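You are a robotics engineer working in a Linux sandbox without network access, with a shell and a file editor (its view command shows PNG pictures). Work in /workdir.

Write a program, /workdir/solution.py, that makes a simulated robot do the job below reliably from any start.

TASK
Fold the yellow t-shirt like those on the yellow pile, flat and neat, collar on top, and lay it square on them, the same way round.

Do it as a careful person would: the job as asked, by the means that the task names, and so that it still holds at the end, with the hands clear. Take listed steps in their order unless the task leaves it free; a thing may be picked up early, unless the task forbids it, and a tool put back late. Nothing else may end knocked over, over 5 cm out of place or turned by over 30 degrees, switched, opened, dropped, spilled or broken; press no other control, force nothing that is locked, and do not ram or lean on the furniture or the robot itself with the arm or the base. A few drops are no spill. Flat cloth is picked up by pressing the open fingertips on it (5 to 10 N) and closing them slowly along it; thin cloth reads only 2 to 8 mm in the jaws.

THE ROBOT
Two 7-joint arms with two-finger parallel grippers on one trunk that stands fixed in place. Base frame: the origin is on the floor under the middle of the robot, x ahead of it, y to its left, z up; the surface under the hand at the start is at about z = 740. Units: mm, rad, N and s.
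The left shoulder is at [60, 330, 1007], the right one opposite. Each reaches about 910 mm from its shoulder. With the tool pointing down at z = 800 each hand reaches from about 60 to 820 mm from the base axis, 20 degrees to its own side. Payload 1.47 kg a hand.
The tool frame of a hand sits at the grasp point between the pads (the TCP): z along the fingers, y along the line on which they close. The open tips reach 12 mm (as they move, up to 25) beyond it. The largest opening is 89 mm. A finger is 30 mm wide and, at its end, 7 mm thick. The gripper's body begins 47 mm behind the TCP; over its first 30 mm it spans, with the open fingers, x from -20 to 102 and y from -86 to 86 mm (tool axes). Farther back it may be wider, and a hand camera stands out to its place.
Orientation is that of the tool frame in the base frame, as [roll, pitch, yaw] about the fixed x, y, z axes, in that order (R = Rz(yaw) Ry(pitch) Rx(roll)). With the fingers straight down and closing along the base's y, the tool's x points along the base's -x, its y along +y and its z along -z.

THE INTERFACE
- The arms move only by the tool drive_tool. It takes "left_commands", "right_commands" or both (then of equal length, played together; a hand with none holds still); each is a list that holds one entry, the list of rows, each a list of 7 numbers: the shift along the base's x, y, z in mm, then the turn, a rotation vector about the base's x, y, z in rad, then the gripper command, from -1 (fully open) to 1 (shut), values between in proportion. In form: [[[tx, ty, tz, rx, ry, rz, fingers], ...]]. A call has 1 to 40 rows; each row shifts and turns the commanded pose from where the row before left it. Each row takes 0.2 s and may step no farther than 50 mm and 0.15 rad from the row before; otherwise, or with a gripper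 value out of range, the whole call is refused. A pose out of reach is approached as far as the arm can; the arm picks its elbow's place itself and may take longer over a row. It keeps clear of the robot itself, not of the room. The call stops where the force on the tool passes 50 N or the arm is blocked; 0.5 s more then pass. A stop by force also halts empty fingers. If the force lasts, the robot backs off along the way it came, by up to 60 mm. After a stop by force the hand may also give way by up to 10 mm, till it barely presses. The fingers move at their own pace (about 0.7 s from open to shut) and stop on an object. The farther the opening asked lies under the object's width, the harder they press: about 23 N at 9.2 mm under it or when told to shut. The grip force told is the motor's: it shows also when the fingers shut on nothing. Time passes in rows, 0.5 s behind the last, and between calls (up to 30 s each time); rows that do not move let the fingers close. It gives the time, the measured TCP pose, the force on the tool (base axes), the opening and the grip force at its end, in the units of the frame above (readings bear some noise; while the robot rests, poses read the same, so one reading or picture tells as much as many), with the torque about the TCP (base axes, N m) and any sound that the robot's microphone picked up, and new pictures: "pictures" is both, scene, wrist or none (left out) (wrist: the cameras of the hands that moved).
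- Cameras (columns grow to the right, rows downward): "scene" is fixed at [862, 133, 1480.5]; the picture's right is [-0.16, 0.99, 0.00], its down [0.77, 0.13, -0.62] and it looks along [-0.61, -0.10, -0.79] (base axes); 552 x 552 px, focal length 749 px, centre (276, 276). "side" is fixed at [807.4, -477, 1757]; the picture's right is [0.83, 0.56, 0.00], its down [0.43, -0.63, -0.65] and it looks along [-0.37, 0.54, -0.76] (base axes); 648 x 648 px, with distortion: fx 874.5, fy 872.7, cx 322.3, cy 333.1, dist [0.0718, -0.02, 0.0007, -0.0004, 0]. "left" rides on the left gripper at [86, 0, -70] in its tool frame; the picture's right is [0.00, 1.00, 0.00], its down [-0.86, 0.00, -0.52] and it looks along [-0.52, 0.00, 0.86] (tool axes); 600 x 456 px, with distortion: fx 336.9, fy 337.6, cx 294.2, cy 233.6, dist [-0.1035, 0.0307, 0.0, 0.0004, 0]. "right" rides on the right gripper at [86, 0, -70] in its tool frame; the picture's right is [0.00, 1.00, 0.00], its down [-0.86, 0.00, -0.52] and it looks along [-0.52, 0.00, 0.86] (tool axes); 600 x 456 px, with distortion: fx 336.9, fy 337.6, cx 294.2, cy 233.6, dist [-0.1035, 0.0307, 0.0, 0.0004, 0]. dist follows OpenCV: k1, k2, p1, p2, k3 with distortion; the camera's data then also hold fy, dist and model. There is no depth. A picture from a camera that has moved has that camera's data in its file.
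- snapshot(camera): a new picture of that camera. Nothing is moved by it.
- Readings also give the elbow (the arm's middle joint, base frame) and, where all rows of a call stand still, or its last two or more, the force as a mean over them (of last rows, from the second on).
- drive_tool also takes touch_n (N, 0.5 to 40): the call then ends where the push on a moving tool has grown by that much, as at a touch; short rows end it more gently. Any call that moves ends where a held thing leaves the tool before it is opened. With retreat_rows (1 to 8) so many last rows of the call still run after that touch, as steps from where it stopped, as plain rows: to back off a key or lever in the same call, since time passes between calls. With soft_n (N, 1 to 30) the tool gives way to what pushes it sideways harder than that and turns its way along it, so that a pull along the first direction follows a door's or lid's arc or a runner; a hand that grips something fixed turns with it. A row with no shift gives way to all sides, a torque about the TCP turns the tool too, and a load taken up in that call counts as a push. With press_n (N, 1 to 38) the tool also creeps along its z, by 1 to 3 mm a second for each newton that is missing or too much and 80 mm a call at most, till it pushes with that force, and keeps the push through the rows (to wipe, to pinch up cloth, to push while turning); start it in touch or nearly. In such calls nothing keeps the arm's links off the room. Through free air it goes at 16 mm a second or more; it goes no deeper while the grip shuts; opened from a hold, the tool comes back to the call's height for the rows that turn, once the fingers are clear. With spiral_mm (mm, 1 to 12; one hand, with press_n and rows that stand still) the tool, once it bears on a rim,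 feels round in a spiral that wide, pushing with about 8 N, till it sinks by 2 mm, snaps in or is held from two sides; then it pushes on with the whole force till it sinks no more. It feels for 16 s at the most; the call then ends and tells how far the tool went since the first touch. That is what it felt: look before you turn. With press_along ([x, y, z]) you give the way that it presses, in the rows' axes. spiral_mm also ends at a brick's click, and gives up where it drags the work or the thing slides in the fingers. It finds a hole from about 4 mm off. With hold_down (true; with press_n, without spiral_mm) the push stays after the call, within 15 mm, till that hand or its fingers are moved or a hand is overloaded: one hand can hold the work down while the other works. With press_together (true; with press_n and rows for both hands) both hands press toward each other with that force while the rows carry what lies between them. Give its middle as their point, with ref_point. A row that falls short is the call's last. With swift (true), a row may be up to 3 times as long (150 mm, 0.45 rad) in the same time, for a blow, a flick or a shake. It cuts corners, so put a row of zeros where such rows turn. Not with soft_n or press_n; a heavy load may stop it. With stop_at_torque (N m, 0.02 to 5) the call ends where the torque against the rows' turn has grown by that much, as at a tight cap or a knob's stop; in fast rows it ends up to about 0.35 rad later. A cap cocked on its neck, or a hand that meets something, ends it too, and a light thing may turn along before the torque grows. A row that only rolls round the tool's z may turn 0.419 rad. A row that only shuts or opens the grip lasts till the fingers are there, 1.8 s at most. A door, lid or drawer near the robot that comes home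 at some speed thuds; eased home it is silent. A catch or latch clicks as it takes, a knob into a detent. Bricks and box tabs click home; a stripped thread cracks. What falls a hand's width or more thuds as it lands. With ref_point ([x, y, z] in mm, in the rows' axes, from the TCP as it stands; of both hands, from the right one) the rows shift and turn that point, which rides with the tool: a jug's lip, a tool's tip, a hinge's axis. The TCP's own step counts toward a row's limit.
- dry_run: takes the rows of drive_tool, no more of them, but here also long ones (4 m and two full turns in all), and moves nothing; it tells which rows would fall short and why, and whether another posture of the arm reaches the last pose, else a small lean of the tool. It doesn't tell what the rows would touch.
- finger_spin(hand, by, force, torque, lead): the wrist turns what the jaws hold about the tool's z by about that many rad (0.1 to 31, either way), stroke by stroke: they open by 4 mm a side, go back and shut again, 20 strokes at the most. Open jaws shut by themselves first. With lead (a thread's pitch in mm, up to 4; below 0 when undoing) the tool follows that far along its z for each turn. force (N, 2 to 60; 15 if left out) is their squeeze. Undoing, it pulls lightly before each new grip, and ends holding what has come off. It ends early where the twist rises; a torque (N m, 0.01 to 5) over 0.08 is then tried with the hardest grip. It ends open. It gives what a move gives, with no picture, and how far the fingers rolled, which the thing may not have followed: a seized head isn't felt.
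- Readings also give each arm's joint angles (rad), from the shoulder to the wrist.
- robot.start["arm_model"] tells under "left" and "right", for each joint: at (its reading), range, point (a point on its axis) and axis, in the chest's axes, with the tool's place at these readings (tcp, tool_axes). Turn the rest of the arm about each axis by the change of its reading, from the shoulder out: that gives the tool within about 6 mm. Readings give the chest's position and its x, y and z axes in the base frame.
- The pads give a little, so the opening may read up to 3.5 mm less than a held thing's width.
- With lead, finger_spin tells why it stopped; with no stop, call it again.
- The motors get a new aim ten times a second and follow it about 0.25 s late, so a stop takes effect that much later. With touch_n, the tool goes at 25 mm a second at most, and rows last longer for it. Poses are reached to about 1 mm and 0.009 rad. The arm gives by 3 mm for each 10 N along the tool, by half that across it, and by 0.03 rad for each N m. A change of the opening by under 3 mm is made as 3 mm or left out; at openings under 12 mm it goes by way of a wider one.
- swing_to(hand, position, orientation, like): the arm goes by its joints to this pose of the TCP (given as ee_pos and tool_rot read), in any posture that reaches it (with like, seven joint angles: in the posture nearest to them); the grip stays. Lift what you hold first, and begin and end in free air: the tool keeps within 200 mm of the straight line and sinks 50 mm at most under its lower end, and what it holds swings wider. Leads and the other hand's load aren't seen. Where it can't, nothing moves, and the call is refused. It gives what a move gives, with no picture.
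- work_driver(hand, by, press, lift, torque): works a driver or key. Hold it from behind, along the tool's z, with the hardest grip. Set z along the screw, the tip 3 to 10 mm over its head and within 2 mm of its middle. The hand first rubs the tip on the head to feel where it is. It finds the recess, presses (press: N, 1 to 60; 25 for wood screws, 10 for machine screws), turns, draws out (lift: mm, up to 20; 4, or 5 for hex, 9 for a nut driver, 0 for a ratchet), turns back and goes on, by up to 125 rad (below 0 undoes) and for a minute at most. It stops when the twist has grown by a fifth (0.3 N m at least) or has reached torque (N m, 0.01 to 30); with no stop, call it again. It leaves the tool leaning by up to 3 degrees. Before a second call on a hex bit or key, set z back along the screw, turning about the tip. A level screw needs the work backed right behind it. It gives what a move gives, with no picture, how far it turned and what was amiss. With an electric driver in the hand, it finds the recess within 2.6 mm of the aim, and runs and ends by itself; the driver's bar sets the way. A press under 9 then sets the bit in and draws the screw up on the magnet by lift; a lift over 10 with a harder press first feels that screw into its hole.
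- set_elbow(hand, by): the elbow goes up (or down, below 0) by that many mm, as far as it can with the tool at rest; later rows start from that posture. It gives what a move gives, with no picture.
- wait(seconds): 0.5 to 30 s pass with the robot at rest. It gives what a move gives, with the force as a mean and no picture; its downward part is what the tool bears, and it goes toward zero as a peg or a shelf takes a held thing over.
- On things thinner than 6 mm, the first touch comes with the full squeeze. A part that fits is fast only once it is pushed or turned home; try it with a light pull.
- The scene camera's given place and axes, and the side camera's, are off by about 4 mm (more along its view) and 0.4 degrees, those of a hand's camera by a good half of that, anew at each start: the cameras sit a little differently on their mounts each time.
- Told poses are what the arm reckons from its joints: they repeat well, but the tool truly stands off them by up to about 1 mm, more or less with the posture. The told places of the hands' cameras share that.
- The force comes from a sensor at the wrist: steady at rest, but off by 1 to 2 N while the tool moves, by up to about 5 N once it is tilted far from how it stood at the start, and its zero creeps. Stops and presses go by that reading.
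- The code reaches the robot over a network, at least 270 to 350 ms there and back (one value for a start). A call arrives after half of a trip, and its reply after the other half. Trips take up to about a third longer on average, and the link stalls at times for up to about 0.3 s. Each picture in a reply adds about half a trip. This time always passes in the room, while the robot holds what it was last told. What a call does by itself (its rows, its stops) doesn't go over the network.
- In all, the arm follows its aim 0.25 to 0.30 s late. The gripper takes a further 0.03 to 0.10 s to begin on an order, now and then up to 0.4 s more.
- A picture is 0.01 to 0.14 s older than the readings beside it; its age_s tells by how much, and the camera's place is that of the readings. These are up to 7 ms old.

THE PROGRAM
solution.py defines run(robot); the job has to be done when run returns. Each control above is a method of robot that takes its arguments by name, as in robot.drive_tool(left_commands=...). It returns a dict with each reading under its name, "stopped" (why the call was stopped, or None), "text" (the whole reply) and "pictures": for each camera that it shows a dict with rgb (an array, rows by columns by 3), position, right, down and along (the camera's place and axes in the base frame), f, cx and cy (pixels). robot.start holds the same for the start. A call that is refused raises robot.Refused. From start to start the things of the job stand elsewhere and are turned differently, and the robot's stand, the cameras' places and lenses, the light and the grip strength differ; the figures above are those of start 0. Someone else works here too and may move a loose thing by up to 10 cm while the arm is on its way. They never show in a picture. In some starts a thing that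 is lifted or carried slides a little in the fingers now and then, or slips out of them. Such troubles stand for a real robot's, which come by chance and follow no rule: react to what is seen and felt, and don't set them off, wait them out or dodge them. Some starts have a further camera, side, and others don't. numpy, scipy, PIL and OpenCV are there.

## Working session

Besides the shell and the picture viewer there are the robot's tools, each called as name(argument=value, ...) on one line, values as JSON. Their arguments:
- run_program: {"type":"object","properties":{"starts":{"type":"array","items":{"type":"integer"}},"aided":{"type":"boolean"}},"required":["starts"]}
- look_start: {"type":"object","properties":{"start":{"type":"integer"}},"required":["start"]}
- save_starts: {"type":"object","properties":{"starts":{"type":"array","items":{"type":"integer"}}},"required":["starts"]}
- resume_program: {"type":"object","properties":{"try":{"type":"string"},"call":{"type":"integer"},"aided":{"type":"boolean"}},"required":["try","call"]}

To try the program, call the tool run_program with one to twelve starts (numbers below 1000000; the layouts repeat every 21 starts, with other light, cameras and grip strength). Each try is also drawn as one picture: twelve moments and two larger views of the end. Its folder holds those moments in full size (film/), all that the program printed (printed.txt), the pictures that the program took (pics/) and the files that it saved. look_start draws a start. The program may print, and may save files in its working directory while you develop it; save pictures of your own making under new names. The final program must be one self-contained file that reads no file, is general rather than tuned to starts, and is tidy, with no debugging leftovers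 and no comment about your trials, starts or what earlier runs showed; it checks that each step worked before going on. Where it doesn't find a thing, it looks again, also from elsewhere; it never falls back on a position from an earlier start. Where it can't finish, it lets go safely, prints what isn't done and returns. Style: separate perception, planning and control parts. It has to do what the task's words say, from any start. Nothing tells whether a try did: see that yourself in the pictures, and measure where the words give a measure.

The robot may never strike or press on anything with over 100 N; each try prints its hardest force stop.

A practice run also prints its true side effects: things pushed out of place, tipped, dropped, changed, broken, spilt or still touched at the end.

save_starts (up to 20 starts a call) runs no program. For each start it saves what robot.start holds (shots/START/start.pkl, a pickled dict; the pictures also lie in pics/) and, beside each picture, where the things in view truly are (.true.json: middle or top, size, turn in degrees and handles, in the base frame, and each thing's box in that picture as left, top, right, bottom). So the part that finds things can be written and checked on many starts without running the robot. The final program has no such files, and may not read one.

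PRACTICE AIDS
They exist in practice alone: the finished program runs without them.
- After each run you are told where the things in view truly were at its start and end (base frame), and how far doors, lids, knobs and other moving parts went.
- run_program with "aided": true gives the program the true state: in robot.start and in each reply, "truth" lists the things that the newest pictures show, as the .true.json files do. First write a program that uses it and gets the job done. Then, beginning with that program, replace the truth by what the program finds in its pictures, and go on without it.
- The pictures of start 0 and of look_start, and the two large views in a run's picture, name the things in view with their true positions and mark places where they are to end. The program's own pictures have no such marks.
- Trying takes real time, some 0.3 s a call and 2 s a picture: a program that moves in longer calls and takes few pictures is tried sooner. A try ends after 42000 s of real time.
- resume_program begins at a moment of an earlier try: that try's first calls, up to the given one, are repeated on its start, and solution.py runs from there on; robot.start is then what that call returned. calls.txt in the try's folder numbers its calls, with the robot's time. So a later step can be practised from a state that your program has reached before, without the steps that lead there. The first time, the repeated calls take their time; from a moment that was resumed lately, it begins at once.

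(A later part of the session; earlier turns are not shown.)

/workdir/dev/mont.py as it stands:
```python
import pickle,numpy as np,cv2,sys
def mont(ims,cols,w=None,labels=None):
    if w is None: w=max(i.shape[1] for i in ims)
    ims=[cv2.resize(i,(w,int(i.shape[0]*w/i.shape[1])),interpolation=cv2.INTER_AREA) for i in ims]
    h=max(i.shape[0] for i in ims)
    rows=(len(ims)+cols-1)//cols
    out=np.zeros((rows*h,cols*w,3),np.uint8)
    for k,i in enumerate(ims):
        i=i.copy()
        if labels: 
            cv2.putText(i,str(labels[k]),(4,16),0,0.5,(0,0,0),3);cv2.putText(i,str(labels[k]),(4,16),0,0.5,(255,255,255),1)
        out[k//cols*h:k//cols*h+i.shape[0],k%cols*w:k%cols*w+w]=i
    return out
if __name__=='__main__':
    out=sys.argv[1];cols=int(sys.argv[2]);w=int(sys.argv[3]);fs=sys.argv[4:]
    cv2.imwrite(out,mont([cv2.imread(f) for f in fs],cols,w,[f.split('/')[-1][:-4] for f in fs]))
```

```bash
cd /workdir && cat src/c_plan.py src/d_ctrl.py
```

```text
# ======================================================================================
# Planning
# ======================================================================================

SHOULDERS = {"left": 60 + 330j, "right": 60 - 330j}
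SHOULDER_HEIGHT = 1007.0 - TABLE_Z
UPPER_ARM, FOREARM, WRIST_OFFSET, HAND_LENGTH = 297.7, 351.2, 76.0, 271.4
FINGERTIP = 24.4  # how far nearly shut fingers reach beyond the TCP
# The hand as balls: x, y, z from the fingertips in tool axes, and radius.
HAND_BALLS = np.array([(0, 18, -19, 16), (0, -18, -19, 16), (0, 0, -55, 30), (0, 55, -95, 32), (0, -55, -95, 32),
                       (84, 0, -100, 32), (0, 0, -130, 48), (0, 0, -200, 45), (0, 0, -280, 55)], float)
RADII = np.concatenate([HAND_BALLS[:, 3], np.full(5, 55.0)])
BEARINGS = np.exp(2j * np.pi * np.arange(24) / 24)


def finger_reach(opening):
    """How far the fingertips reach beyond the TCP at this opening."""
    return np.sqrt(55 ** 2 - (opening / 2 - 9) ** 2) - 30


@dataclass
class Pose:
    """Where a hand's fingertips are and how it is held. Yaw and lean may be arrays."""
    point: complex
    height: float  # of the lowest edge of the fingertips over the table
    yaw: complex   # the side on which the camera stands out; the jaws close across it
    lean: complex  # the way the fingers point off the vertical, and by how many rad

    def axes(self):
        zero = np.zeros(np.shape(self.yaw))
        spin = Rotation.from_rotvec(np.stack([zero, zero, np.angle(self.yaw)], -1))
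        tilt = Rotation.from_rotvec(np.stack([np.imag(self.lean), -np.real(self.lean), zero], -1))
        return (tilt * spin).as_matrix() * [1, -1, -1]

    def tip(self, axes):
        return in_space(self.point, self.height + 13 * np.abs(axes[..., 2, 0]) + 10 * np.abs(axes[..., 2, 1]))


def penalty(value, fine, limit):
    """Zero up to the fine value, one at the limit and infinite beyond it."""
    share = np.maximum((value - fine) / (limit - fine), 0)
    return np.where(share > 1, np.inf, share ** 2)


def arm_balls(hand, poses):
    """Balls that fill the arm in each of these poses, and the distance from shoulder to wrist."""
    axes = poses.axes()
    tip, along = poses.tip(axes), axes[..., 2]
    shoulder = in_space(SHOULDERS[hand], SHOULDER_HEIGHT)
    wrist = tip - HAND_LENGTH * along - shoulder
    aside = wrist - np.sum(wrist * along, -1, keepdims=True) * along
    wrist -= WRIST_OFFSET * aside / np.linalg.norm(aside, axis=-1, keepdims=True)
    stretch = np.linalg.norm(wrist, axis=-1, keepdims=True)
    out = wrist / stretch
    up = [0, 0, 1] - out[:, 2:] * out
    ahead = np.clip((stretch ** 2 + UPPER_ARM ** 2 - FOREARM ** 2) / (2 * stretch), -UPPER_ARM, UPPER_ARM)
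    elbow = ahead * out + np.sqrt(UPPER_ARM ** 2 - ahead ** 2) * up / np.linalg.norm(up, axis=-1, keepdims=True)
    forearm = shoulder + wrist[:, None] + np.linspace(0, 1, 5)[:, None] * (elbow - wrist)[:, None]
    palm = tip[:, None] + np.einsum("kij,bj->kbi", axes, HAND_BALLS[:, :3])
    return np.concatenate([palm, forearm], 1), stretch[:, 0]


def reach_cost(hand, point, height=0.0):
    """A quick guess at how hard it is for a hand to work at these points."""
    distance = np.abs(point - SHOULDERS[hand])
    return penalty(distance, 690, 850 + 0.1 * min(height, 400)) + penalty(-distance, -380, -270)


def pair_cost(left, right, height=0.0):
    """The same for both hands at once; they work best side by side."""
    twist = np.abs(np.angle((left - right) / 1j))
    return reach_cost("left", left, height) + reach_cost("right", right, height) + penalty(twist, 0.5, 2.1)


class Planner:
    """Chooses how the hands are held and where the shirt goes, given the table and the pile."""

    def __init__(self, table, pile):
        self.table, self.pile = table, pile
        self.sides = MAP[table.top].imag.min(), MAP[table.top].imag.max()

    def off_pile(self, points, height=0.0):
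        """Distance of points from the pile; below zero inside it."""
        local = self.pile.local(points)
        over = np.stack(np.broadcast_arrays(np.abs(local.real) - PILE_HALF.real - 4, np.abs(local.imag) - PILE_HALF.imag - 4,
                                            height - PILE_HEIGHT), -1)
        return np.linalg.norm(np.maximum(over, 0), axis=-1) + np.minimum(over.max(-1), 0)

    def options(self, hand, poses, cost):
        """The best of one hand's possible poses, with their balls and costs."""
        balls, stretch = arm_balls(hand, poses)
        points, heights = balls[..., 0] + 1j * balls[..., 1], balls[..., 2] - TABLE_Z
        beside = np.minimum(points.imag - self.sides[0], self.sides[1] - points.imag)
        room = np.minimum(np.maximum(beside, heights - 400), np.minimum(heights, self.off_pile(points, heights))) - RADII
        fingers = (self.off_pile(points, heights) - RADII)[:, :2]
        roll = np.abs(np.angle(poses.yaw / (poses.point - SHOULDERS[hand])))
        cost = (cost + 0.4 * penalty(stretch, 585, 630) + 0.6 * penalty(-stretch, -260, -175) + 0.6 * penalty(roll, 1.4, 2.3)
                + penalty(-room[:, 2:].min(1), -20, -5) + 0.3 * penalty(-fingers.min(1), -2, 3))
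        best = np.argsort(cost)[:40]
        return [Pose(poses.point, poses.height, poses.yaw[i], poses.lean[i]) for i in best], balls[best], cost[best]

    def stance(self, choices):
        """The best pose for each hand out of its options, with the arms clear of each other."""
        if len(choices) == 1:
            (hand, (poses, _, cost)), = choices.items()
            return {hand: poses[0]}, cost[0]
        (lefts, a, cost_a), (rights, b, cost_b) = choices["left"], choices["right"]
        gaps = np.linalg.norm(a[:, None, :, None] - b[None, :, None, :], axis=-1) - RADII[:, None] - RADII
        cost = cost_a[:, None] + cost_b + penalty(-gaps.min((2, 3)), -50, -15)
        i, j = np.unravel_index(np.argmin(cost), cost.shape)
        return {"left": lefts[i], "right": rights[j]}, cost[i, j]

    def pinch(self, points, ridges, height=0.0):
        """A stance for pinching up pleats that run along these directions, and its cost."""
        turns, tilts = (a.ravel() for a in np.meshgrid(BEARINGS, [0.0, 0.2, 0.35, 0.5, 0.65, 0.8]))
        cost = (turns.imag / 0.7) ** 2 + ((tilts - 0.3) / 0.9) ** 2
        return self.stance({hand: self.options(hand, Pose(point, height, ridges[hand] * turns, ridges[hand] * turns * tilts), cost)
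                            for hand, point in points.items()})

    def carry(self, stance, route):
        """Stances along a route of (points, height, turn of the held cloth), and their cost."""
        leans = np.append(0, np.outer([0.15, 0.3, 0.5, 0.7, 0.9, 1.1, 1.3, 1.45], BEARINGS))
        twists, shifts = (a.ravel() for a in np.meshgrid(np.exp(0.3j * np.arange(-3, 4)), np.arange(-1, len(leans))))
        square = {hand: pose.yaw for hand, pose in stance.items()}
        stances, worst = [], 0.0
        for points, height, turn in route:
            choices = {}
            for hand, point in points.items():
                square[hand] *= turn
                yaw, kept = square[hand] * twists, stance[hand].lean * turn
                lean = np.where(shifts < 0, kept, leans[shifts])
                cost = (0.8 * np.angle(twists) ** 2 + 0.3 * np.abs(yaw - stance[hand].yaw * turn) ** 2 + 0.6 * np.abs(lean - kept) ** 2
                        + np.abs(lean) ** 2 * 8 / (20 + height) + 2 * np.minimum(np.real(lean / yaw), 0) ** 2)
                choices[hand] = self.options(hand, Pose(point, height, yaw, lean), cost)
            stance, cost = self.stance(choices)
            stances.append(stance)
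            worst = max(worst, cost)
        return stances, worst

    def free_cost(self, points, edge=25.0, pile=35.0):
        """How badly cloth at these points (last axis) comes near the table's edge or the pile."""
        return (penalty(-self.table.margin(points).min(-1), -edge, 5)
                + penalty(-self.off_pile(points).min(-1), -pile - 40, -pile + 25))


def glide(start, end, step=150.0):
    """A route for both hands from one (points, height) to another; what they hold is not stretched on the way."""
    (a, low), (b, high) = start, end
    middles = [(p["left"] + p["right"]) / 2 for p in (a, b)]
    spans = [(p["left"] - p["right"]) / 2 for p in (a, b)]
    angle = np.angle(spans[1] / 1j) - np.angle(spans[0] / 1j)
    count = int(np.ceil(max(np.hypot(abs(middles[1] - middles[0]), high - low) / step, abs(angle) / 0.5, 1)))
    route = []
    for share in np.arange(1, count + 1) / count:
        middle = middles[0] + share * (middles[1] - middles[0])
        span = spans[0] * np.exp(1j * angle * share) * (1 + share * (abs(spans[1] / spans[0]) - 1))
        route.append(({"left": middle + span, "right": middle - span}, low + share * (high - low), np.exp(1j * angle / count)))
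    return route


def look_pose(hand, target, height):
    """The pose that holds a hand's camera this high, as nearly over the target as it can."""
    offset = target - SHOULDERS[hand]
    out = np.clip(abs(offset), 430, 640)
    pose = Pose(0j, 0.0, unit(offset), unit(offset) * (0.34 + np.arctan2(abs(offset) - out, height)))
    axes = pose.axes()
    tip = in_space(SHOULDERS[hand] + unit(offset) * out, height) - axes @ [86, 0, -70 - FINGERTIP]
    return Pose(tip[0] + 1j * tip[1], tip[2] - pose.tip(axes)[2], pose.yaw, pose.lean)


def rest_pose(hand):
    """A pose from which a hand neither hides the table nor hinders the other one."""
    point = SHOULDERS[hand] + 290 + 0.12j * SHOULDERS[hand].imag
    return Pose(point, 380.0, 1 + 0j, 0.15 + 0j)


def all_sites():
    """Frames all over the table, as one frame of arrays."""
    x, y, turn = (a.ravel() for a in np.meshgrid(np.arange(240, 880, 20), np.arange(-500, 660, 25), BEARINGS))
    return Frame(x + 1j * y, turn)


# ======================================================================================
# Control
# ======================================================================================

WIDE_OPEN, PINCH_OPEN, SHUT = 89.0, 34.0, 0.0
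PINCH_FORCE = 7.0
HOVER = 110.0
ELBOW_UP = [0.0, -0.3, 0.0, 1.3, 0.0, 1.2, 0.0]


class Arms:
    """Moves the hands through poses and reads their sensors."""

    def __init__(self, robot):
        self.robot, self.reading = robot, robot.start
        self.jaws = {hand: WIDE_OPEN for hand in HANDS}
        self.stance = {}

    def tcp(self, hand):
        return np.array(self.reading[hand + "_ee_pos"], float)

    def axes(self, hand):
        return Rotation.from_euler("xyz", self.reading[hand + "_tool_rot"]).as_matrix()

    def tip(self, hand):
        return self.tcp(hand) + FINGERTIP * self.axes(hand)[:, 2]

    def point(self, hand):
        return complex(*self.tip(hand)[:2])

    def force(self, hand):
        return np.array(self.reading[hand + "_force"], float)

    def opening(self, hand):
        return self.reading[hand + "_gripper_width"]

    def holds(self, hand):
        return self.jaws[hand] == SHUT and self.opening(hand) > 0.7

    def photo(self, hand):
        picture = self.robot.snapshot(camera=hand)["pictures"][hand]
        return Photo(picture, self.tcp(hand), self.axes(hand), self.opening(hand))

    def swing(self, hand, pose):
        """Go to a pose by the joints, ending with the elbow up and the wrist unwound."""
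        axes = pose.axes()
        self.reading = self.robot.swing_to(hand=hand, position=(pose.tip(axes) - FINGERTIP * axes[:, 2]).tolist(),
                                           orientation=Rotation.from_matrix(axes).as_euler("xyz").tolist(), like=ELBOW_UP)
        self.stance[hand] = pose

    def drive(self, rows, **options):
        """Play rows of (shift, turn) for each hand, with the jaws as they are set."""
        for first in range(0, len(next(iter(rows.values()))), 40):
            commands = {hand + "_commands": [[[*map(float, row), 1 - 2 * self.jaws[hand] / WIDE_OPEN]
                                              for row in steps[first:first + 40]]] for hand, steps in rows.items()}
            self.reading = self.robot.drive_tool(**commands, **options)
            if self.reading["stopped"]:
                break
        return self.reading["stopped"]

    def rows_through(self, stances, paces):
        """Rows that lead the fingertips straight from stance to stance, so many mm in each row."""
        now = {hand: (self.tip(hand), self.axes(hand)) for hand in stances[0]}
        rows = {hand: [] for hand in now}
        for stance, pace in zip(stances, np.broadcast_to(paces, len(stances))):
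            goal = {hand: (pose.tip(pose.axes()), pose.axes()) for hand, pose in stance.items()}
            shifts = {hand: goal[hand][0] - now[hand][0] for hand in now}
            turns = {hand: Rotation.from_matrix(goal[hand][1] @ now[hand][1].T).as_rotvec() for hand in now}
            count = max(int(np.ceil(max(np.linalg.norm(shifts[hand]) / pace, np.linalg.norm(turns[hand]) / 0.14, 0.1))) for hand in now)
            for hand, (tip, axes) in now.items():
                shares = np.linspace(0, 1, count + 1)[:, None]
                tcps = tip + shares * shifts[hand] - FINGERTIP * Rotation.from_rotvec(shares * turns[hand]).apply(axes[:, 2])
                rows[hand] += [np.append(shift, turns[hand] / count) for shift in np.diff(tcps, axis=0)]
            now = goal
        return rows

    def follow(self, stances, paces=45.0, jaws=None, touch=None):
        """Move through stances; with touch, gives whether that force ended the move early."""
        if jaws is not None:
            self.jaws.update({hand: jaws for hand in stances[0]})
        stopped = self.drive(self.rows_through(stances, paces), **({"touch_n": touch} if touch else {}))
        self.stance.update(stances[-1])
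        if stopped and touch:
            return True
        if stopped:
            raise Setback(f"a move was stopped: {stopped}")
        for hand, pose in stances[-1].items():
            if np.linalg.norm(pose.tip(pose.axes()) - self.tip(hand)) > 15:
                raise Setback(f"the {hand} hand fell short of its goal")
        return False

    def set_jaws(self, hands, opening):
        self.jaws.update({hand: opening for hand in hands})
        self.drive({hand: [np.zeros(6)] for hand in hands})

    def pinch(self, stance, opening=PINCH_OPEN):
        """From above, press the open fingertips on the cloth and shut them."""
        self.follow([raised(stance, 55)], jaws=opening)
        unloaded = {hand: self.force(hand)[2] for hand in stance}
        self.follow([raised(stance, 4)], 10, touch=14)
        for _ in range(8):
            missing = {hand: PINCH_FORCE - (self.force(hand)[2] - unloaded[hand]) for hand in stance}
            if all(abs(force) < 2.5 for force in missing.values()):
                break
            self.drive({hand: [np.array([0, 0, -np.clip(0.4 * force, -3, 3), 0, 0, 0]), np.zeros(6)] for hand, force in missing.items()})
        self.set_jaws(stance, SHUT)
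        if not all(self.holds(hand) for hand in stance):
            raise Setback("a pinch took no cloth")

    def carry(self, stances, paces):
        """Move with cloth in the fingers and make sure that it is still there."""
        self.follow(stances, paces)
        if not all(self.holds(hand) for hand in stances[0]):
            raise Setback("the cloth slipped out of the fingers")

    def release(self, hands, away=0j):
        """Open the fingers and draw them out of the cloth."""
        self.set_jaws(hands, PINCH_OPEN)
        stance = {hand: self.stance[hand] for hand in hands}
        self.follow([raised(stance, 25, away), raised(stance, HOVER, away)], [12, 45])


def raised(stance, by, shift=0j):
    return {hand: Pose(pose.point + shift, pose.height + by, pose.yaw, pose.lean) for hand, pose in stance.items()}
```

```bash
cd /workdir && cat src/e_job.py dev/hooks.py dev/v1.py dev/build.sh
```

```text
# ======================================================================================
# The job
# ======================================================================================

LOOK_HEIGHT = 570.0
P = dict(arc=170, inset=12, extra=50, taut=2.0, pace=25, end=14)


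class Job:
    def __init__(self, robot):
        self.arms = Arms(robot)
        self.table = Table()
        self.plan = None
        self.cloth = None

    # ---- looking

    def photo_of(self, target, hand=None, height=LOOK_HEIGHT):
        """A picture from above; the other hand keeps out of the way."""
        hand = hand or min(HANDS, key=lambda h: abs(abs(target - SHOULDERS[h]) - 540))
        self.arms.follow([{h: look_pose(h, target, height) if h == hand else rest_pose(h) for h in HANDS}], jaws=WIDE_OPEN)
        self.arms.drive({hand: [np.zeros(6)]})
        photo = self.arms.photo(hand)
        self.table.add(photo.top_view(0))
        return photo

    def survey(self):
        """Find the table, the pile and the shirt."""
        for hand in HANDS:
            self.arms.swing(hand, look_pose(hand, 540 + 0.88j * SHOULDERS[hand].imag, LOOK_HEIGHT))
        photos = [self.arms.photo(hand) for hand in HANDS]
        for photo in photos:
            self.table.add(photo.top_view(0))
        for target in (720 - 400j, 720 + 0j, 720 + 400j, 450 - 550j, 450 + 550j, 400 + 0j):
            piles = [pile for photo in photos for pile in find_piles(photo, self.table)]
            if piles:
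                break
            photos.append(self.photo_of(target))
        else:
            raise Setback("the pile is not to be seen")
        self.find_pile(piles[0].origin)
        cloth = Cloth(photos, self.table, self.plan.pile)
        self.look(cloth.middle if cloth.found else 550 + 100j)

    def find_pile(self, near):
        for height in (440, 520):
            piles = find_piles(self.photo_of(near, height=height), self.table)
            if piles:
                self.plan = Planner(self.table, min(piles, key=lambda pile: abs(pile.origin - near)))
                return
        raise Setback("the pile is not to be seen")

    def look(self, near):
        """See the whole shirt, from more places if one picture does not show all of it."""
        photos = []
        for _ in range(4):
            photos.append(self.photo_of(near))
            self.cloth = Cloth(photos, self.table, self.plan.pile)
            if not self.cloth.found:
                raise Setback("the shirt is not to be seen")
            if len(self.cloth.unseen) < 5:
                break
            near = (self.cloth.unseen[len(self.cloth.unseen) // 2] + self.cloth.middle) / 2
        self.plan = Planner(self.table, self.plan.pile)
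        return self.cloth

    # ---- taking hold

    def take(self, stance, opening=PINCH_OPEN):
        idle = {hand: rest_pose(hand) for hand in HANDS if hand not in stance}
        self.arms.follow([{**raised(stance, HOVER + 60), **idle}, {**raised(stance, HOVER), **idle}], jaws=opening)
        for hand in stance:
            self.arms.photo(hand)
        self.arms.pinch(stance, opening)

    def either_way(self, a, b):
        """Stances for taking two points, with either hand on either; the easier first."""
        found = []
        for left, right in ((a, b), (b, a)):
            if np.isfinite(pair_cost(left, right)):
                stance, cost = self.plan.pinch({"left": left, "right": right}, {"left": unit(right - left), "right": unit(left - right)})
                found.append((cost + pair_cost(left, right), left is a, stance))
        return sorted((way for way in found if np.isfinite(way[0])), key=lambda way: way[0])

    # ---- spreading

    def hang(self, stance, span, height):
        """Lift what both hands hold until it hangs free in front of the robot."""
        points = {hand: pose.point for hand, pose in stance.items()}
        middle = (points["left"] + points["right"]) / 2
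        middle = np.clip(middle.real, 440, 560) + 1j * np.clip(middle.imag, -100, 100)
        top = {"left": middle + 0.5j * span, "right": middle - 0.5j * span}
        stances, _ = self.plan.carry(stance, [(points, 120.0, 1)] + glide((points, 120.0), (top, height)))
        self.arms.carry(stances, 35)
        return middle

    def stretch(self, middle, height, most):
        """Draw the hands apart until the cloth is taut; gives how far apart they are."""
        wide = {"left": middle + 0.5j * most, "right": middle - 0.5j * most}
        stances, _ = self.plan.carry(self.arms.stance, [(wide, height, 1)])
        taut = self.arms.follow(stances, 5, touch=3.0)
        return abs(self.arms.point("left") - self.arms.point("right")) - (10 if taut else 0)

    def lay_routes(self, site, left, length):
        end = {"left": site.world(left), "right": site.world(-left)}
        back = site.turn * 1j * (length + P["extra"])
        return ({hand: point - back for hand, point in end.items()}, length + 5.0), (end, P["end"])

    def lay(self, site, left, length):
        start, end = self.lay_routes(site, left, length)
        now = {hand: self.arms.point(hand) for hand in HANDS}, self.arms.stance["left"].height
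        approach = glide(now, (start[0], max(now[1], start[1])))
        stances, cost = self.plan.carry(self.arms.stance, approach + glide(start, end))
        self.arms.carry(stances[:len(approach)], 35)
        self.arms.carry(stances[len(approach):], P["pace"])
        self.arms.release(HANDS)

    def lay_site(self, lefts, length, footprint, extra):
        sites = all_sites()
        found = []
        for left in lefts:
            start, end = self.lay_routes(sites, left, length)
            cost = (pair_cost(*start[0].values(), start[1]) + pair_cost(*end[0].values())
                    + self.plan.free_cost(sites.origin[:, None] + sites.turn[:, None] * footprint) + extra(sites))
            i = np.argmin(cost)
            found.append((cost[i], Frame(sites.origin[i], sites.turn[i]), left))
        return min(found, key=lambda x: x[0])

    def shake_out(self):
        """Lift the shirt by two far corners of its outline, stretch it and lay it down."""
        cloth = self.cloth
        tips = cloth.along(cloth.tips())
        bulk = [np.sum(np.abs(MAP[cloth.mask] - tip) < 40) for tip in tips]
        grips = list(tips + 15 * unit(cloth.middle - tips))
        ways = [(abs(a - b), min(bulk[i], bulk[j]) + 0.5 * max(bulk[i], bulk[j]), way[2])
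                for i, a in enumerate(grips) for j, b in enumerate(grips[:i]) if abs(a - b) > 150 for way in self.either_way(a, b)[:1]]
        if not ways:
            raise Setback("no two corners can be taken")
        longest = max(way[0] for way in ways)
        span, _, stance = max((way for way in ways if way[0] > 0.85 * longest), key=lambda way: way[1])
        self.take(stance, 45.0)
        middle = self.hang(stance, span, 420.0)
        span = self.stretch(middle, 420.0, 520.0)
        footprint = resampled(np.array([-span / 2, span / 2, span / 2 - 200j, 60 - 340j, -60 - 340j, -span / 2 - 200j, -span / 2]), 40)
        cost, site, left = self.lay_site((span / 2, -span / 2), 350.0, footprint,
                                         lambda s: 2 * penalty(np.abs(s.world(-170j) - 500), 0, 600))
        self.lay(site, left, 350.0)
        self.look(site.world(-170j))

    def by_shoulders(self):
        cloth = self.cloth
        frame, misfit = cloth.match(COLLAR_SHAPE)
        if misfit > 4:
            raise Setback(f"no collar {misfit}")
        half = resampled(HALF_SHIRT, STEP)
        anchor = COLLAR_SHAPE[-1]
        grips = []
        for local, way in ((anchor, 1), (mirrored(anchor), -1)):
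            index = cloth.nearest(frame.world(local)) + way * int((P["arc"] - 108) / STEP)
            grips.append(cloth.along(index) + P["inset"] * cloth.inward(index))
        k = int(P["arc"] / STEP)
        held = half[k] - 1j * P["inset"] * unit(half[k + 5] - half[k - 5])
        ways = self.either_way(*grips)
        if not ways:
            raise Setback("shoulders out of reach")
        _, left_has_plus, stance = ways[0]
        front_up = cloth.print_area > 300
        left = held.real if left_has_plus != front_up else -held.real
        length = SHIRT_LENGTH + held.imag
        self.take(stance)
        middle = self.hang(stance, min(abs(grips[0] - grips[1]), 2 * held.real - 20), length + 60)
        span = self.probe(middle, length + 60, 2 * held.real)
        left = np.sign(left) * span / 2
        cost, site, left = self.lay_site((left,), length, SHIRT_SHAPE[::20] - 1j * held.imag,
                                         lambda s: 2 * penalty(np.abs(s.world(-170j) - 500), 0, 600))
        self.lay(site, left, length)
        self.look(site.world(-170j))

    def probe(self, middle, height, nominal):
        for span in nominal + np.arange(-16, 49, 8):
            wide = {"left": middle + 0.5j * span, "right": middle - 0.5j * span}
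            self.arms.carry([{h: Pose(wide[h], height, p.yaw, p.lean) for h, p in self.arms.stance.items()}], 10)
            pull = (self.arms.force("right")[1] - self.arms.force("left")[1]) / 2
            if span == nominal - 16:
                zero = pull
            note("probe", nominal, span, pull - zero)
            if pull - zero > P["taut"]:
                break
        return span


def run(robot):
    job = Job(robot)
    job.survey()
    job.shake_out()
    job.by_shoulders()

# ---------------- development tracing (not part of the final program)
import pickle, time, traceback, functools
np.set_printoptions(precision=1, suppress=True, linewidth=200)
_t0 = time.time(); _depth = [0]; _n = [0]; _calls = [0]
def _short(v):
    if isinstance(v, (complex, np.complexfloating)): return f"({v.real:.2f},{v.imag:.2f})" if abs(v) < 3 else f"({v.real:.0f},{v.imag:.0f})"
    if isinstance(v, (float, np.floating)): return f"{v:.2f}"
    if isinstance(v, Pose): return f"P[{_short(complex(v.point))} h{v.height:.0f} yaw{np.degrees(np.angle(v.yaw)):.0f} lean{abs(v.lean):.2f}@{np.degrees(np.angle(v.lean)):.0f}]"
    if isinstance(v, Frame) and np.ndim(v.origin) == 0: return f"F[{_short(complex(v.origin))} {np.degrees(np.angle(v.turn)):.0f}]"
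    if isinstance(v, dict): return "{" + " ".join(f"{str(k)[:1]}:{_short(x)}" for k, x in v.items()) + "}"
    if isinstance(v, (list, tuple)): return "[" + " ".join(_short(x) for x in v[:8]) + "]"
    if isinstance(v, np.ndarray): return _short(list(v)) if v.size <= 8 and v.ndim == 1 else (_short(v.item()) if v.ndim == 0 else f"arr{v.shape}")
    if isinstance(v, (str, int, bool, type(None), np.integer, np.bool_)): return str(v)
    return type(v).__name__
def note(*a):
    with open("log.txt", "a") as f: f.write("  " * _depth[0] + " ".join(map(_short, a)) + "\n")
class _Robot:
    def __init__(s, r): s._r = r; s.start = r.start; s.Refused = r.Refused; s.last = r.start
    def __getattr__(s, name):
        def call(**kw):
            _calls[0] += 1
            r = getattr(s._r, name)(**kw)
            if name == "snapshot":
                _n[0] += 1; cam = kw["camera"]
                pickle.dump((r["pictures"][cam], r.get("truth"), {k: v for k, v in s.last.items() if k not in ("pictures", "truth")}), open(f"p{_n[0]:02d}_{cam}.pkl", "wb"))
                t = r.get("truth") or []
                t = t["things"] if isinstance(t, dict) else t
                note(f"#{_calls[0]} snap p{_n[0]:02d}_{cam}", *[f"open={x.get('lies_open')}" for x in t if "school" in x["name"]])
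            elif "t" in r:
                s.last = r
                n = max([len(v[0]) for k, v in kw.items() if k.endswith("commands")] + [0])
                odd = [l for l in r["text"].split("\n") if any(w in l for w in ("short", "sound", "heard", "reach", "clear"))]
                note(f"#{_calls[0]} {name[:5]}{n} t={r['t']:.1f}/{time.time()-_t0:.0f}", *[f"{h[0]}:{np.array(r[h+'_ee_pos'])}F{np.array(r[h+'_force'])}w{r[h+'_gripper_width']}" for h in HANDS if h + "_commands" in kw or kw.get("hand") == h], "STOP " + str(r["stopped"]) if r["stopped"] else "", " ".join(odd)[:300])
            return r
        return call
def _traced(f, label):
    @functools.wraps(f)
    def g(s, *a, **k):
        note(">", label, *a, *[f"{x}={_short(y)}" for x, y in k.items()]); _depth[0] += 1
        try: r = f(s, *a, **k)
        except Exception as e:
            note("!!", label, repr(e)); raise
        finally: _depth[0] -= 1
        if r is not None and not isinstance(r, (Photo, Cloth)): note("<", label, r)
        return r
    return g
for _k, _f in list(vars(Job).items()):
    if callable(_f) and not _k.startswith("_") and not isinstance(_f, staticmethod) and _k not in ("photo_of", "either_way", "lay_routes"): setattr(Job, _k, _traced(_f, _k))
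_run = run
def run(robot):
    key = int(abs(robot.start["left_ee_pos"][0] * 10 + robot.start["right_ee_pos"][1] * 10))
    if "variant" in globals(): variant(robot)
    try: _run(_Robot(robot))
    except Exception: note(traceback.format_exc()); print("EXC", traceback.format_exc()[-160:])
_STARTS = np.array([[401, 231, 1080, 443, -136, 998], [379, 101, 1090, 358, -160, 1088], [547, 342, 1029, 442, -138, 1001], [420, 193, 1037, 426, -180, 1047], [408, 494, 1028, 462, 25, 1088], [420, 194, 1034, 438, -148, 1031], [346, 407, 1105, 459, 59, 1032], [355, 164, 1091, 451, -101, 1050], [478, 430, 1000, 382, -82, 1059], [424, 510, 1106, 462, 22, 1012], [348, 483, 1100, 463, 21, 1087], [416, 487, 1094, 462, -22, 1059], [404, 449, 1105, 388, 46, 1093], [420, 193, 1062, 432, -165, 1028], [432, 482, 1048, 389, 43, 1049], [384, 516, 1074, 461, 41, 1013], [390, 250, 1105, 378, -100, 1092], [528, 10, 1041, 449, -452, 1001], [459, 59, 1007, 476, -460, 1065], [396, 473, 1088, 463, 10, 1065]])
def layout(robot):
    return int(np.argmin(np.abs(_STARTS - (list(robot.start["left_ee_pos"]) + list(robot.start["right_ee_pos"]))).sum(1)))
def variant(robot):
    k=[0,1,2,3,5,7,13,16,17,18,8,15].index(layout(robot))
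    P["arc"]=[157,184,213,251][k%4]
    note("variant",P["arc"])
#!/bin/bash
cd /workdir
if [ "$1" = final ]; then cat src/[a-e]_*.py > solution.py; else cat src/[a-e]_*.py dev/hooks.py $1 > solution.py; fi
python -m py_compile solution.py && wc -l solution.py
```

```bash
cd /workdir && ls runs runs/010* | head -60; cat dev/sheet.py dev/cl.py dev/mock.py dev/mock_script.py
```

```text
runs:
002_start1
003_start0
004_start0
004_start11
004_start8
004_start9
005_start0
005_start1
005_start13
005_start16
005_start17
005_start18
005_start5
005_start7
006_start5
007_start1
008_start1
009_start0
009_start10
009_start12
009_start13
009_start15
009_start17
009_start18
009_start19
009_start2
009_start3
009_start4
009_start6
010_start0
010_start1
010_start13
010_start15
010_start16
010_start17
010_start18
010_start2
010_start3
010_start5
010_start7
010_start8

runs/010_start0:
calls.txt
film
film.png
log.txt
p01_left.pkl
p02_right.pkl
p03_right.pkl
p04_right.pkl
p05_left.pkl
p06_left.pkl
p07_right.pkl
p08_left.pkl
p09_left.pkl
p10_right.pkl
pics
printed.txt
"""sheet.py RUN cols width sel : top views of chosen pictures (sel: 'look' = last picture of every look, or index list into those)"""
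import sys,pickle,glob,re,os
sys.path.insert(0,'dev')
from lib import ortho,TZ
from mont import mont
import numpy as np,cv2
run,cols,w,sel=sys.argv[1],int(sys.argv[2]),int(sys.argv[3]),[int(x) for x in sys.argv[4].split(',')]
H=int(sys.argv[5]) if len(sys.argv)>5 else 300
only=sys.argv[6].split(',') if len(sys.argv)>6 else None
ims=[];lab=[]
for d in sorted(glob.glob(f'runs/{run}_start*'),key=lambda s:int(s.split('start')[1])):
    if only and d.split('start')[1] not in only: continue
    groups=[];ind=None;var=''
    for l in open(d+'/log.txt'):
        i=len(l)-len(l.lstrip())
        if l.startswith('variant'): var=l[8:].strip()
        if ind is not None and i<=ind: ind=None
        if re.match(r'\s*> (look|inspect)\b',l) and ind is None: groups.append([]);ind=i
        elif ind is not None and 'snap' in l: groups[-1].append(l.split()[2])
    for k in sel:
        if not -len(groups)<=k<len(groups) or not groups[k]: continue
        im=None;c=None
        for n in groups[k]:
            p,t,l=pickle.load(open(f'{d}/{n}.pkl','rb'))
            s=[x for x in (t['things'] if isinstance(t,dict) else t or []) if 'school' in x['name']]
            if c is None:
                if s: c=s[0]['centre']
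                else:
                    o=ortho(p,TZ+4,150,1100,-750,800,4.).astype(float);m=(o[...,0]>1.5*o[...,2])&(o[...,1]>.72*o[...,0]);n_,lb,st,ce=cv2.connectedComponentsWithStats(m.astype(np.uint8));j=1+np.argmax(st[1:,4]);c=[1100-4*ce[j,1],800-4*ce[j,0]]
            o=ortho(p,TZ+4,c[0]-H,c[0]+H,c[1]-H,c[1]+H,2*H/w)[...,::-1].copy()
            im=o if im is None else np.where((im.max(-1,keepdims=True)<70),o,im)
        if s:
            for j,q in enumerate(s[0]['own_corners']+[s[0]['neck']]):
                u=(int((c[1]+H-q[1])*w/2/H),int((c[0]+H-q[0])*w/2/H));cv2.circle(im,u,2,(0,0,255),-1);cv2.putText(im,'0123n'[j],u,0,.45,(0,0,0),1)
        ims.append(im);lab.append(f"s{d.split('start')[1]} L{k} {var} {s[0].get('lies_open','') if s else ''}")
cv2.imwrite('view/a.png',mont(ims,cols,w,lab))
"""shared loader for offline work on a run's looks"""
import sys,pickle,glob,time,re
sys.path.insert(0,'dev')
exec(''.join(open(f).read() for f in sorted(glob.glob('src/[a-c]_*.py'))))
from mont import mont
def load(f):
    p,t,l=pickle.load(open(f,'rb'))
    h=min(HANDS,key=lambda h:np.linalg.norm(np.array(l[h+'_ee_pos'])-p['position']))
    return Photo(p,np.array(l[h+'_ee_pos']),Rotation.from_euler('xyz',l[h+'_tool_rot']).as_matrix(),l[h+'_gripper_width']),t
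def things(t): return t['things'] if isinstance(t,dict) else t
def looks(d):
    groups=[];ind=None
    for l in open(d+'/log.txt'):
        i=len(l)-len(l.lstrip())
        if ind is not None and i<=ind: ind=None
        if re.match(r'\s*> (look|inspect)\b',l) and ind is None: groups.append([]);ind=i
        elif ind is not None and 'snap' in l: groups[-1].append(d+'/'+l.split()[2]+'.pkl')
    return groups
def world(d):
    T=Table();pile=None
    for f in sorted(glob.glob(d+'/p0[1-5]*.pkl')):
        p=load(f)[0];T.add(p.top_view(0))
        if p.eye[2]<1230 and pile is None: pile=(find_piles(p,T)+[None])[0]
    return T,pile
def cloth(d,k,W=None):
    T,pile=W or world(d);ph=[load(f)[0] for f in looks(d)[k]]
    for p in ph: T.add(p.top_view(0))
    return Cloth(ph,T,pile),ph
def draw(ph,F,half,s,lines=(),dots=(),c0=0,h=4):
    L=c0+np.arange(-half.real,half.real,1/s)[None,:]+1j*np.arange(half.imag,-half.imag,-1/s)[:,None]
    im=cv2.remap(ph.rgb,ph.pixels(in_space(F.world(L),h)),None,cv2.INTER_CUBIC).clip(0,255).astype(np.uint8)[...,::-1].copy()
    px=lambda z:np.stack([(F.local(z)-c0+half).real*s,(-(F.local(z)-c0)+half*1).imag*s],-1).round().astype(np.int32)
    for l,col in lines: cv2.polylines(im,[px(l)],False,col,1)
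    for z in dots: cv2.circle(im,tuple(map(int,px(z))),3,(0,0,255),-1)
    return im
"""Kinematic stand-in for the robot: catches coding errors and tries the planner. The cloth is a picture that a script replaces."""
import sys,pickle,os,numpy as np,cv2
from scipy.spatial.transform import Rotation as Rot
LAY={0:(370,549,94,739,-244,-61,-626),1:(270,412,-12,474,-332,-69,-760),2:(270,519,5,520,-234,-65,-636),3:(420,612,36,668,-254,-64,-686),4:(416,685,267,666,-83,-121,-376),5:(320,529,17,649,-370,-73,-690),6:(318,506,222,587,-122,-121,-432),7:(270,425,92,571,-250,-73,-640),8:(315,528,194,523,-263,-105,-540),9:(370,514,199,553,-150,-75,-400),10:(268,499,291,518,-25,-88,-378),11:(275,523,223,532,-122,-69,-420),12:(366,516,330,594,60,-78,-378),13:(220,393,39,519,-392,-64,-674),14:(270,454,303,582,-54,-115,-380),15:(220,413,165,578,-73,-56,-474),16:(215,391,120,521,-201,-95,-600),17:(222,389,-152,585,-488,-118,-882),18:(416,619,-165,660,-584,-120,-878),19:(422,660,253,668,37,-114,-378)}
class Refused(Exception): pass
class Mock:
    Refused=Refused
    def __init__(s,k,g):
        s.g=g;s.L=LAY[k];s.start=pickle.load(open(f'/workdir/shots/{k}/start.pkl','rb'));s.start.pop('truth',None)
        s.p={h:np.array(s.start[h+'_ee_pos']) for h in('left','right')};s.R={h:Rot.from_euler('xyz',s.start[h+'_tool_rot']) for h in s.p};s.w={h:88.7 for h in s.p};s.t=0
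        s.pile=g['Frame'](s.L[3]+1j*s.L[4],np.exp(1j*np.radians(s.L[5])))
        s.poly=s.L[1]+1j*s.L[2]+np.exp(-1j*.9)*np.array([141,100*np.exp(.5j),75j,138*np.exp(2.63j),85*np.exp(3.3j),112*np.exp(-2.8j),112*np.exp(-2.6j),108*np.exp(-2.3j),106*np.exp(-1.4j),90*np.exp(-1j),113*np.exp(-.62j),100*np.exp(-.4j),140*np.exp(-.15j)])
        s.bow=None;s.packet=None
    def read(s):
        r={'t':s.t,'stopped':None,'text':''}
        for h in s.p:
            z=s.p[h][2]+24.4*s.R[h].as_matrix()[2,2]-13*abs(s.R[h].as_matrix()[2,0])
            r.update({h+'_ee_pos':s.p[h].round(1).tolist(),h+'_tool_rot':s.R[h].as_euler('xyz').tolist(),h+'_force':[0,0,max(0,742-z)*3],h+'_gripper_width':max(round(s.w[h],1),3.),h+'_finger_force':0})
        return r
    def swing_to(s,hand,position,orientation,like=None): s.p[hand]=np.array(position);s.R[hand]=Rot.from_euler('xyz',orientation);s.t+=3;return s.read()
    def wait(s,seconds): s.t+=seconds;return s.read()
    def drive_tool(s,**k):
        n=set()
        for h in s.p:
            for r in k.get(h+'_commands',[[]])[0]:
                assert np.linalg.norm(r[:3])<=50 and np.linalg.norm(r[3:6])<=.15 and abs(r[6])<=1,r
                s.p[h]=s.p[h]+r[:3];s.R[h]=Rot.from_rotvec(r[3:6])*s.R[h];s.w[h]=(1-r[6])*44.5
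            if h+'_commands' in k: n.add(len(k[h+'_commands'][0]))
        assert len(n)==1 and 1<=max(n)<=40
        s.t+=.2*max(n)+.8;return s.read()
    def snapshot(s,camera):
        R=s.R[camera].as_matrix();pic=dict(position=s.p[camera]+R@[86,0,-70],right=R@[0,1,0],down=R@[-.856,0,-.517],along=R@[-.517,0,.856],f=337.,cx=300.,cy=228.)
        def px(z,h):
            d=np.stack([z.real,z.imag,0*z.real+740+h],-1)-pic['position'];zz=np.maximum(d@pic['along'],20)
            return np.stack([d@pic['right']/zz*337+300,d@pic['down']/zz*337+228],-1).round().astype(np.int32)
        im=np.zeros((456,600,3),np.uint8);u,v=np.meshgrid((np.arange(600)-300)/337,(np.arange(456)-228)/337)
        r=u[...,None]*pic['right']+v[...,None]*pic['down']+pic['along'];P=pic['position']+r*((740-pic['position'][2])/np.minimum(r[...,2:],-1e-3))
        im[:]=(200,120,80);im[(P[...,0]>s.L[0])&(P[...,0]<s.L[0]+860)&(P[...,1]>s.L[6])&(P[...,1]<s.L[6]+1380)]=(100,130,170)
        Y=(220,185,80);bow=np.array([0+3j,34+24j,34-24j,-3j,-34-24j,-34+24j])*.88+0j
        def folded(F,h):
            cv2.fillPoly(im,[px(F.world(s.g['box'](89+108j)),h)],Y);cv2.fillPoly(im,[px(F.world(bow-5-11j),h)],(220,100,70));cv2.fillPoly(im,[px(F.world(s.g['box'](45+5j)-65j),h)],(150,140,90))
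        cv2.fillPoly(im,[px(s.pile.world(s.g['box'](89+108j)),0)],Y);folded(s.pile,41)
        if s.packet is not None: folded(s.packet,60)
        elif s.poly is not None: cv2.fillPoly(im,[px(s.poly,4)],Y)
        pic['rgb']=im;return {'pictures':{camera:pic},'stopped':None,'text':''}
if __name__=='__main__':
    src=open('/workdir/solution.py').read();script=open('/workdir/dev/mock_script.py').read()
    for k in map(int,sys.argv[1:]):
        os.makedirs(f'/tmp/mock/{k}',exist_ok=True);os.chdir(f'/tmp/mock/{k}');os.system('rm -f *')
        g={'__name__':'__main__'};exec(compile(src,'solution.py','exec'),g);m=Mock(k,g);g['M']=m;exec(script,g);g['run'](m);print(k,'t',round(m.t),open('log.txt').read().count('!!'),'setbacks')
_lay=Job.lay;_cnt=[0]
def lay(self,site,left,length):
    _lay(self,site,left,length);_cnt[0]+=1
    if _cnt[0]==1:
        s=np.sign(left)
        F=Frame(-s*140-210j,np.exp(1j*s*2.35))
        M.poly=site.world(F.world(np.append(SHIRT_SHAPE[150:-150:4],-260j)))
    else: M.poly=site.world(SHIRT_SHAPE[::3]+1j*(SHIRT_LENGTH-length))
Job.lay=lay
```

View /workdir/start0/pics/000_scene.png

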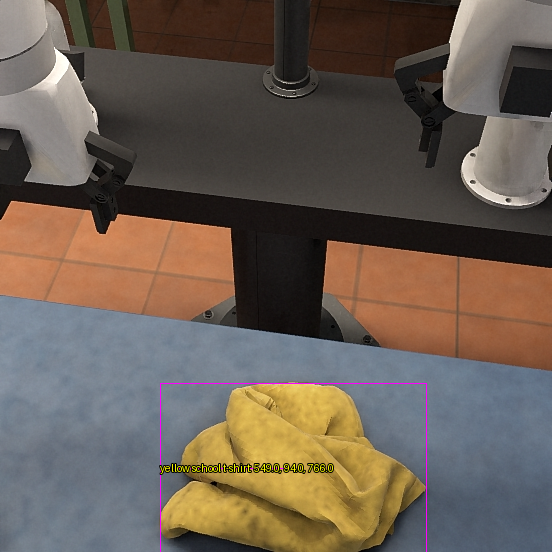

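```bash
cd /workdir && python dev/sheet.py 010 6 330 1,2 330 && cat runs/010_start5/log.txt | cut -c1-220
```

```text
variant 157
> survey
  #1 swing0 t=4.0/3 l:[ 482.5  295.  1215.6]F[-0.3 -0.1 -0.3]w88.8  
  #2 swing0 t=7.8/6 r:[ 483.  -295.1 1215.6]F[ 0.1  0.  -0.1]w88.8  
  #3 snap p01_left open=0.24
  #4 snap p02_right open=0.24
  > find_pile (647,-371)
    #5 drive5 t=10.8/11 l:[ 345.8  370.3 1145.4]F[-0.1  0.3  0.4]w88.8 r:[ 589.1 -367.4 1084.8]F[-0.1  0.   0.3]w88.8  
    #6 drive1 t=11.9/12 r:[ 589. -367. 1085.]F[0. 0. 0.]w88.8  
    #7 snap p03_right open=0.24
  > look (520,17)
    #8 drive8 t=15.8/16 l:[ 472.4   50.4 1215.3]F[0.2 0.5 0.1]w88.8 r:[ 346.3 -370.1 1146.2]F[0. 0. 0.]w88.8  
    #9 drive1 t=17.7/18 l:[ 472.4   50.4 1215.2]F[ 0.   0.4 -0.2]w88.8  
    #10 snap p04_left open=0.24
> shake_out
  > take {l:P[(428,36) h0 yaw-24 lean0.35@-24] r:P[(627,-53) h0 yaw-24 lean0.20@-24]} 45.00
    #11 drive13 t=21.8/22 l:[419.6  38.4 877.2]F[-0.3 -0.1 -0.4]w44.9 r:[622.6 -49.6 875.9]F[-0.1 -0.2  0.3]w44.9  
    #12 snap p05_left open=0.24
    #13 snap p06_right open=0.24
    #14 drive2 t=24.1/25 l:[421.4  39.8 822.1]F[0.6 0.2 0.2]w44.9 r:[622.7 -51.7 821.4]F[0.2 0.  0.3]w44.9  
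    #15 drive6 t=27.0/61 l:[420.2  39.3 771.4]F[ 0.2  0.2 -0.2]w44.9 r:[621.4 -51.7 770.7]F[-0.2  0.   0.3]w44.9  
    #16 drive2 t=28.2/87 l:[419.8  39.3 768.4]F[ 0.1 -0.1  0.1]w44.9 r:[621.6 -51.6 768.1]F[-0.1 -0.1  2.2]w44.9  
    #17 drive2 t=29.5/113 l:[419.5  39.5 767.5]F[-1.4  1.3  5.2]w45.1 r:[621.7 -51.4 767.8]F[-0.4 -0.5  4.1]w45.1  
    #18 drive2 t=30.7/141 l:[419.5  39.3 767.4]F[-1.5  1.9  7.7]w45.1 r:[621.9 -51.2 767.6]F[-0.7 -0.8  5.5]w45.1  
    #19 drive1 t=33.4/215 l:[420.4  38.2 768.8]F[-1.2  1.3  9.7]w3.6 r:[622.  -51.  768.8]F[-0.4 -1.4  7.4]w6.0  
  > hang {l:P[(428,36) h0 yaw-24 lean0.35@-24] r:P[(627,-53) h0 yaw-24 lean0.20@-24]} 217.45 420.00
    #20 drive16 t=37.6/336 l:[ 526.9  109.9 1181.8]F[ 0.3  0.5 -0.6]w3.6 r:[ 523.9 -115.7 1181.9]F[ 0.2 -0.1 -0.4]w5.5  
  < hang (527,-9)
  > stretch (527,-9) 420.00 520.00
    #21 drive31 t=42.9/477 l:[ 526.6  204.5 1187.3]F[-0.1 -2.2 -0.4]w3.6 r:[ 523.4 -214.7 1185.4]F[-0.1  2.5 -0.4]w5.5 STOP stopped in row 22 (left hand): the force on the tool changed by as much as was asked; the comman
  < stretch 402.70
  > lay_site [201.35 -201.35] 350.00 arr(34,) function
  < lay_site [0.13 F[(660,0) -120] -201.35]
  > lay F[(660,0) -120] -201.35 350.00
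    #22 drive12 t=46.7/568 l:[ 417.7  381.9 1187.5]F[-1.8 -2.  -0.6]w3.6 r:[ 211.1   29.5 1187.1]F[ 1.9  2.5 -0.5]w5.5  
    #23 drive26 t=52.7/717 l:[757.2 180.9 783.2]F[-0.7 -1.   0.8]w3.6 r:[ 557.6 -169.3  780.8]F[0.9 1.5 0.1]w5.5  
    #24 drive1 t=54.2/748 l:[757.  180.7 782.2]F[0.1 0.4 0.3]w33.6 r:[ 557.1 -171.2  780.5]F[-0.1 -0.1  0.2]w33.6  
    #25 drive5 t=56.2/779 l:[757.6 180.9 892.5]F[0.  0.  0.2]w33.6 r:[ 557.3 -170.8  890.9]F[0.  0.  0.3]w33.6  
  > look (513,85)
    #26 drive11 t=59.5/782 l:[ 461.3  112.7 1215.3]F[-0.1  0.3  0.1]w88.8 r:[ 345.8 -369.3 1145.6]F[-0.3 -0.1  0.2]w88.8  
    #27 drive1 t=60.5/783 l:[ 461.8  112.9 1214.8]F[ 0.1 -0.1 -0.2]w88.8  
    #28 snap p07_left open=0.63
> by_shoulders
  > take {l:P[(425,128) h0 yaw-72 lean0.35@-72] r:P[(502,-114) h0 yaw108 lean0.35@108]}
    #29 drive16 t=65.3/787 l:[422.8 136.1 877.5]F[0.7 0.2 0.7]w34.0 r:[ 505.2 -122.   877.3]F[ 0.2  0.2 -0.1]w34.0  
    #30 snap p08_left open=0.63
    #31 snap p09_right open=0.63
    #32 drive2 t=67.7/790 l:[421.9 137.2 822.2]F[0.  0.1 0.1]w34.0 r:[ 504.1 -122.9  822. ]F[-0.3 -0.1  0.1]w34.0  
    #33 drive6 t=70.6/816 l:[422.7 134.4 771.2]F[-0.1  0.2 -0.1]w34.0 r:[ 505.7 -122.   771.6]F[ 0.1  0.1 -0.1]w34.0  
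    #34 drive2 t=71.8/842 l:[423.3 134.6 769.7]F[-0.8  0.2  3.4]w34.0 r:[ 505.8 -122.   769.7]F[-0.6  0.   2.5]w34.0  
    #35 drive2 t=73.1/868 l:[423.7 134.7 769.4]F[-0.4 -0.1  5.8]w34.0 r:[ 505.7 -121.8  769.5]F[-0.3 -0.3  3.8]w34.0  
    #36 drive2 t=74.4/888 l:[424.1 134.8 769.1]F[-0.3  0.1  5.9]w34.4 r:[ 506.4 -121.8  768.8]F[-0.1  0.2  5.1]w34.0  
    #37 drive1 t=76.4/924 l:[424.8 134.7 769.8]F[0.8 0.8 5.3]w2.4 r:[ 507.1 -121.2  769.5]F[0.6 0.7 6.2]w1.9  
  > hang {l:P[(425,128) h0 yaw-72 lean0.35@-72] r:P[(502,-114) h0 yaw108 lean0.35@108]} 241.71 407.56
    #38 drive14 t=80.2/981 l:[ 461.8  134.7 1171.2]F[-0.3 -0.3 -0.3]w2.4 r:[ 460.9 -122.1 1171.4]F[ 0.4  0.  -0.4]w1.9  
  < hang (464,7)
  > probe (464,7) 407.56 261.71
    #39 drive1 t=81.2/998 l:[ 463.5  137.8 1175.9]F[ 0.2  0.2 -0.6]w2.4 r:[ 463.6 -122.5 1175. ]F[-0.2  0.1 -0.6]w1.9  
    probe 261.71 245.71 0.00
    #40 drive1 t=82.3/1014 l:[ 464.1  140.7 1174.9]F[0.  0.1 0. ]w2.4 r:[ 463.3 -127.5 1174.9]F[-0.3  0.  -0.3]w1.9  
    probe 261.71 253.71 0.00
    #41 drive1 t=83.4/1029 l:[ 463.9  144.6 1174.8]F[-0.4 -0.5  0. ]w2.4 r:[ 463.7 -131.  1174.6]F[ 0.   0.3 -0.4]w1.9  
    probe 261.71 261.71 0.45
    #42 drive1 t=84.4/1044 l:[ 464.   149.  1174.6]F[ 0.2 -0.3 -0.6]w2.4 r:[ 462.9 -134.3 1175. ]F[ 0.   0.4 -0.3]w1.9  
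    probe 261.71 269.71 0.40
    #43 drive1 t=85.5/1060 l:[ 464.   152.6 1174.2]F[ 0.  -0.8 -0.2]w2.4 r:[ 463.5 -139.5 1174.9]F[ 0.1  0.9 -0.4]w1.9  
    probe 261.71 277.71 0.90
    #44 drive1 t=86.6/1075 l:[ 463.2  157.6 1175.3]F[-0.2 -1.6 -0.2]w2.4 r:[ 463.6 -143.2 1174.3]F[ 0.   1.8 -0.7]w1.9  
    probe 261.71 285.71 1.75
    #45 drive1 t=87.6/1089 l:[ 464.4  160.1 1175.3]F[-0.3 -2.3 -0.2]w2.4 r:[ 463.1 -146.8 1175.4]F[ 0.1  2.5 -0.5]w1.9  
    probe 261.71 293.71 2.45
  < probe 293.71
  > lay_site [-146.86] 347.56 arr(40,) function
  < lay_site [0.26 F[(720,25) -120] -146.86]
  > lay F[(720,25) -120] -146.86 347.56
    #46 drive9 t=90.7/1135 l:[ 452.7  358.  1174.9]F[-0.8 -1.8 -0.2]w2.4 r:[ 298.9   90.6 1175.1]F[1.2 2.  0.1]w1.9  
    #47 drive25 t=96.6/1225 l:[784.4 159.7 783.6]F[-1.2 -1.9  0.2]w2.4 r:[ 643.2 -104.2  780.7]F[1.1 2.1 0.3]w1.9  
    #48 drive1 t=98.0/1247 l:[784.5 161.1 782.6]F[-0.2  0.2  0.3]w34.4 r:[ 643.8 -106.2  779.8]F[-0.1  0.2  0. ]w34.0  
    #49 drive5 t=100.0/1272 l:[785.2 160.2 892.8]F[-0.1  0.   0.3]w34.4 r:[ 644.2 -105.3  890.1]F[ 0.  -0.1 -0.2]w34.0  
  > look (573,110)
    #50 drive11 t=103.9/1275 l:[ 520.4  132.5 1215.1]F[0.2 0.2 0.3]w88.8 r:[ 347.9 -368.9 1145.9]F[ 0.  -0.1  0.1]w88.8  
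    #51 drive1 t=105.0/1276 l:[ 520.4  132.5 1215. ]F[ 0.1  0.5 -0.1]w88.8  
    #52 snap p10_left open=0.88
```

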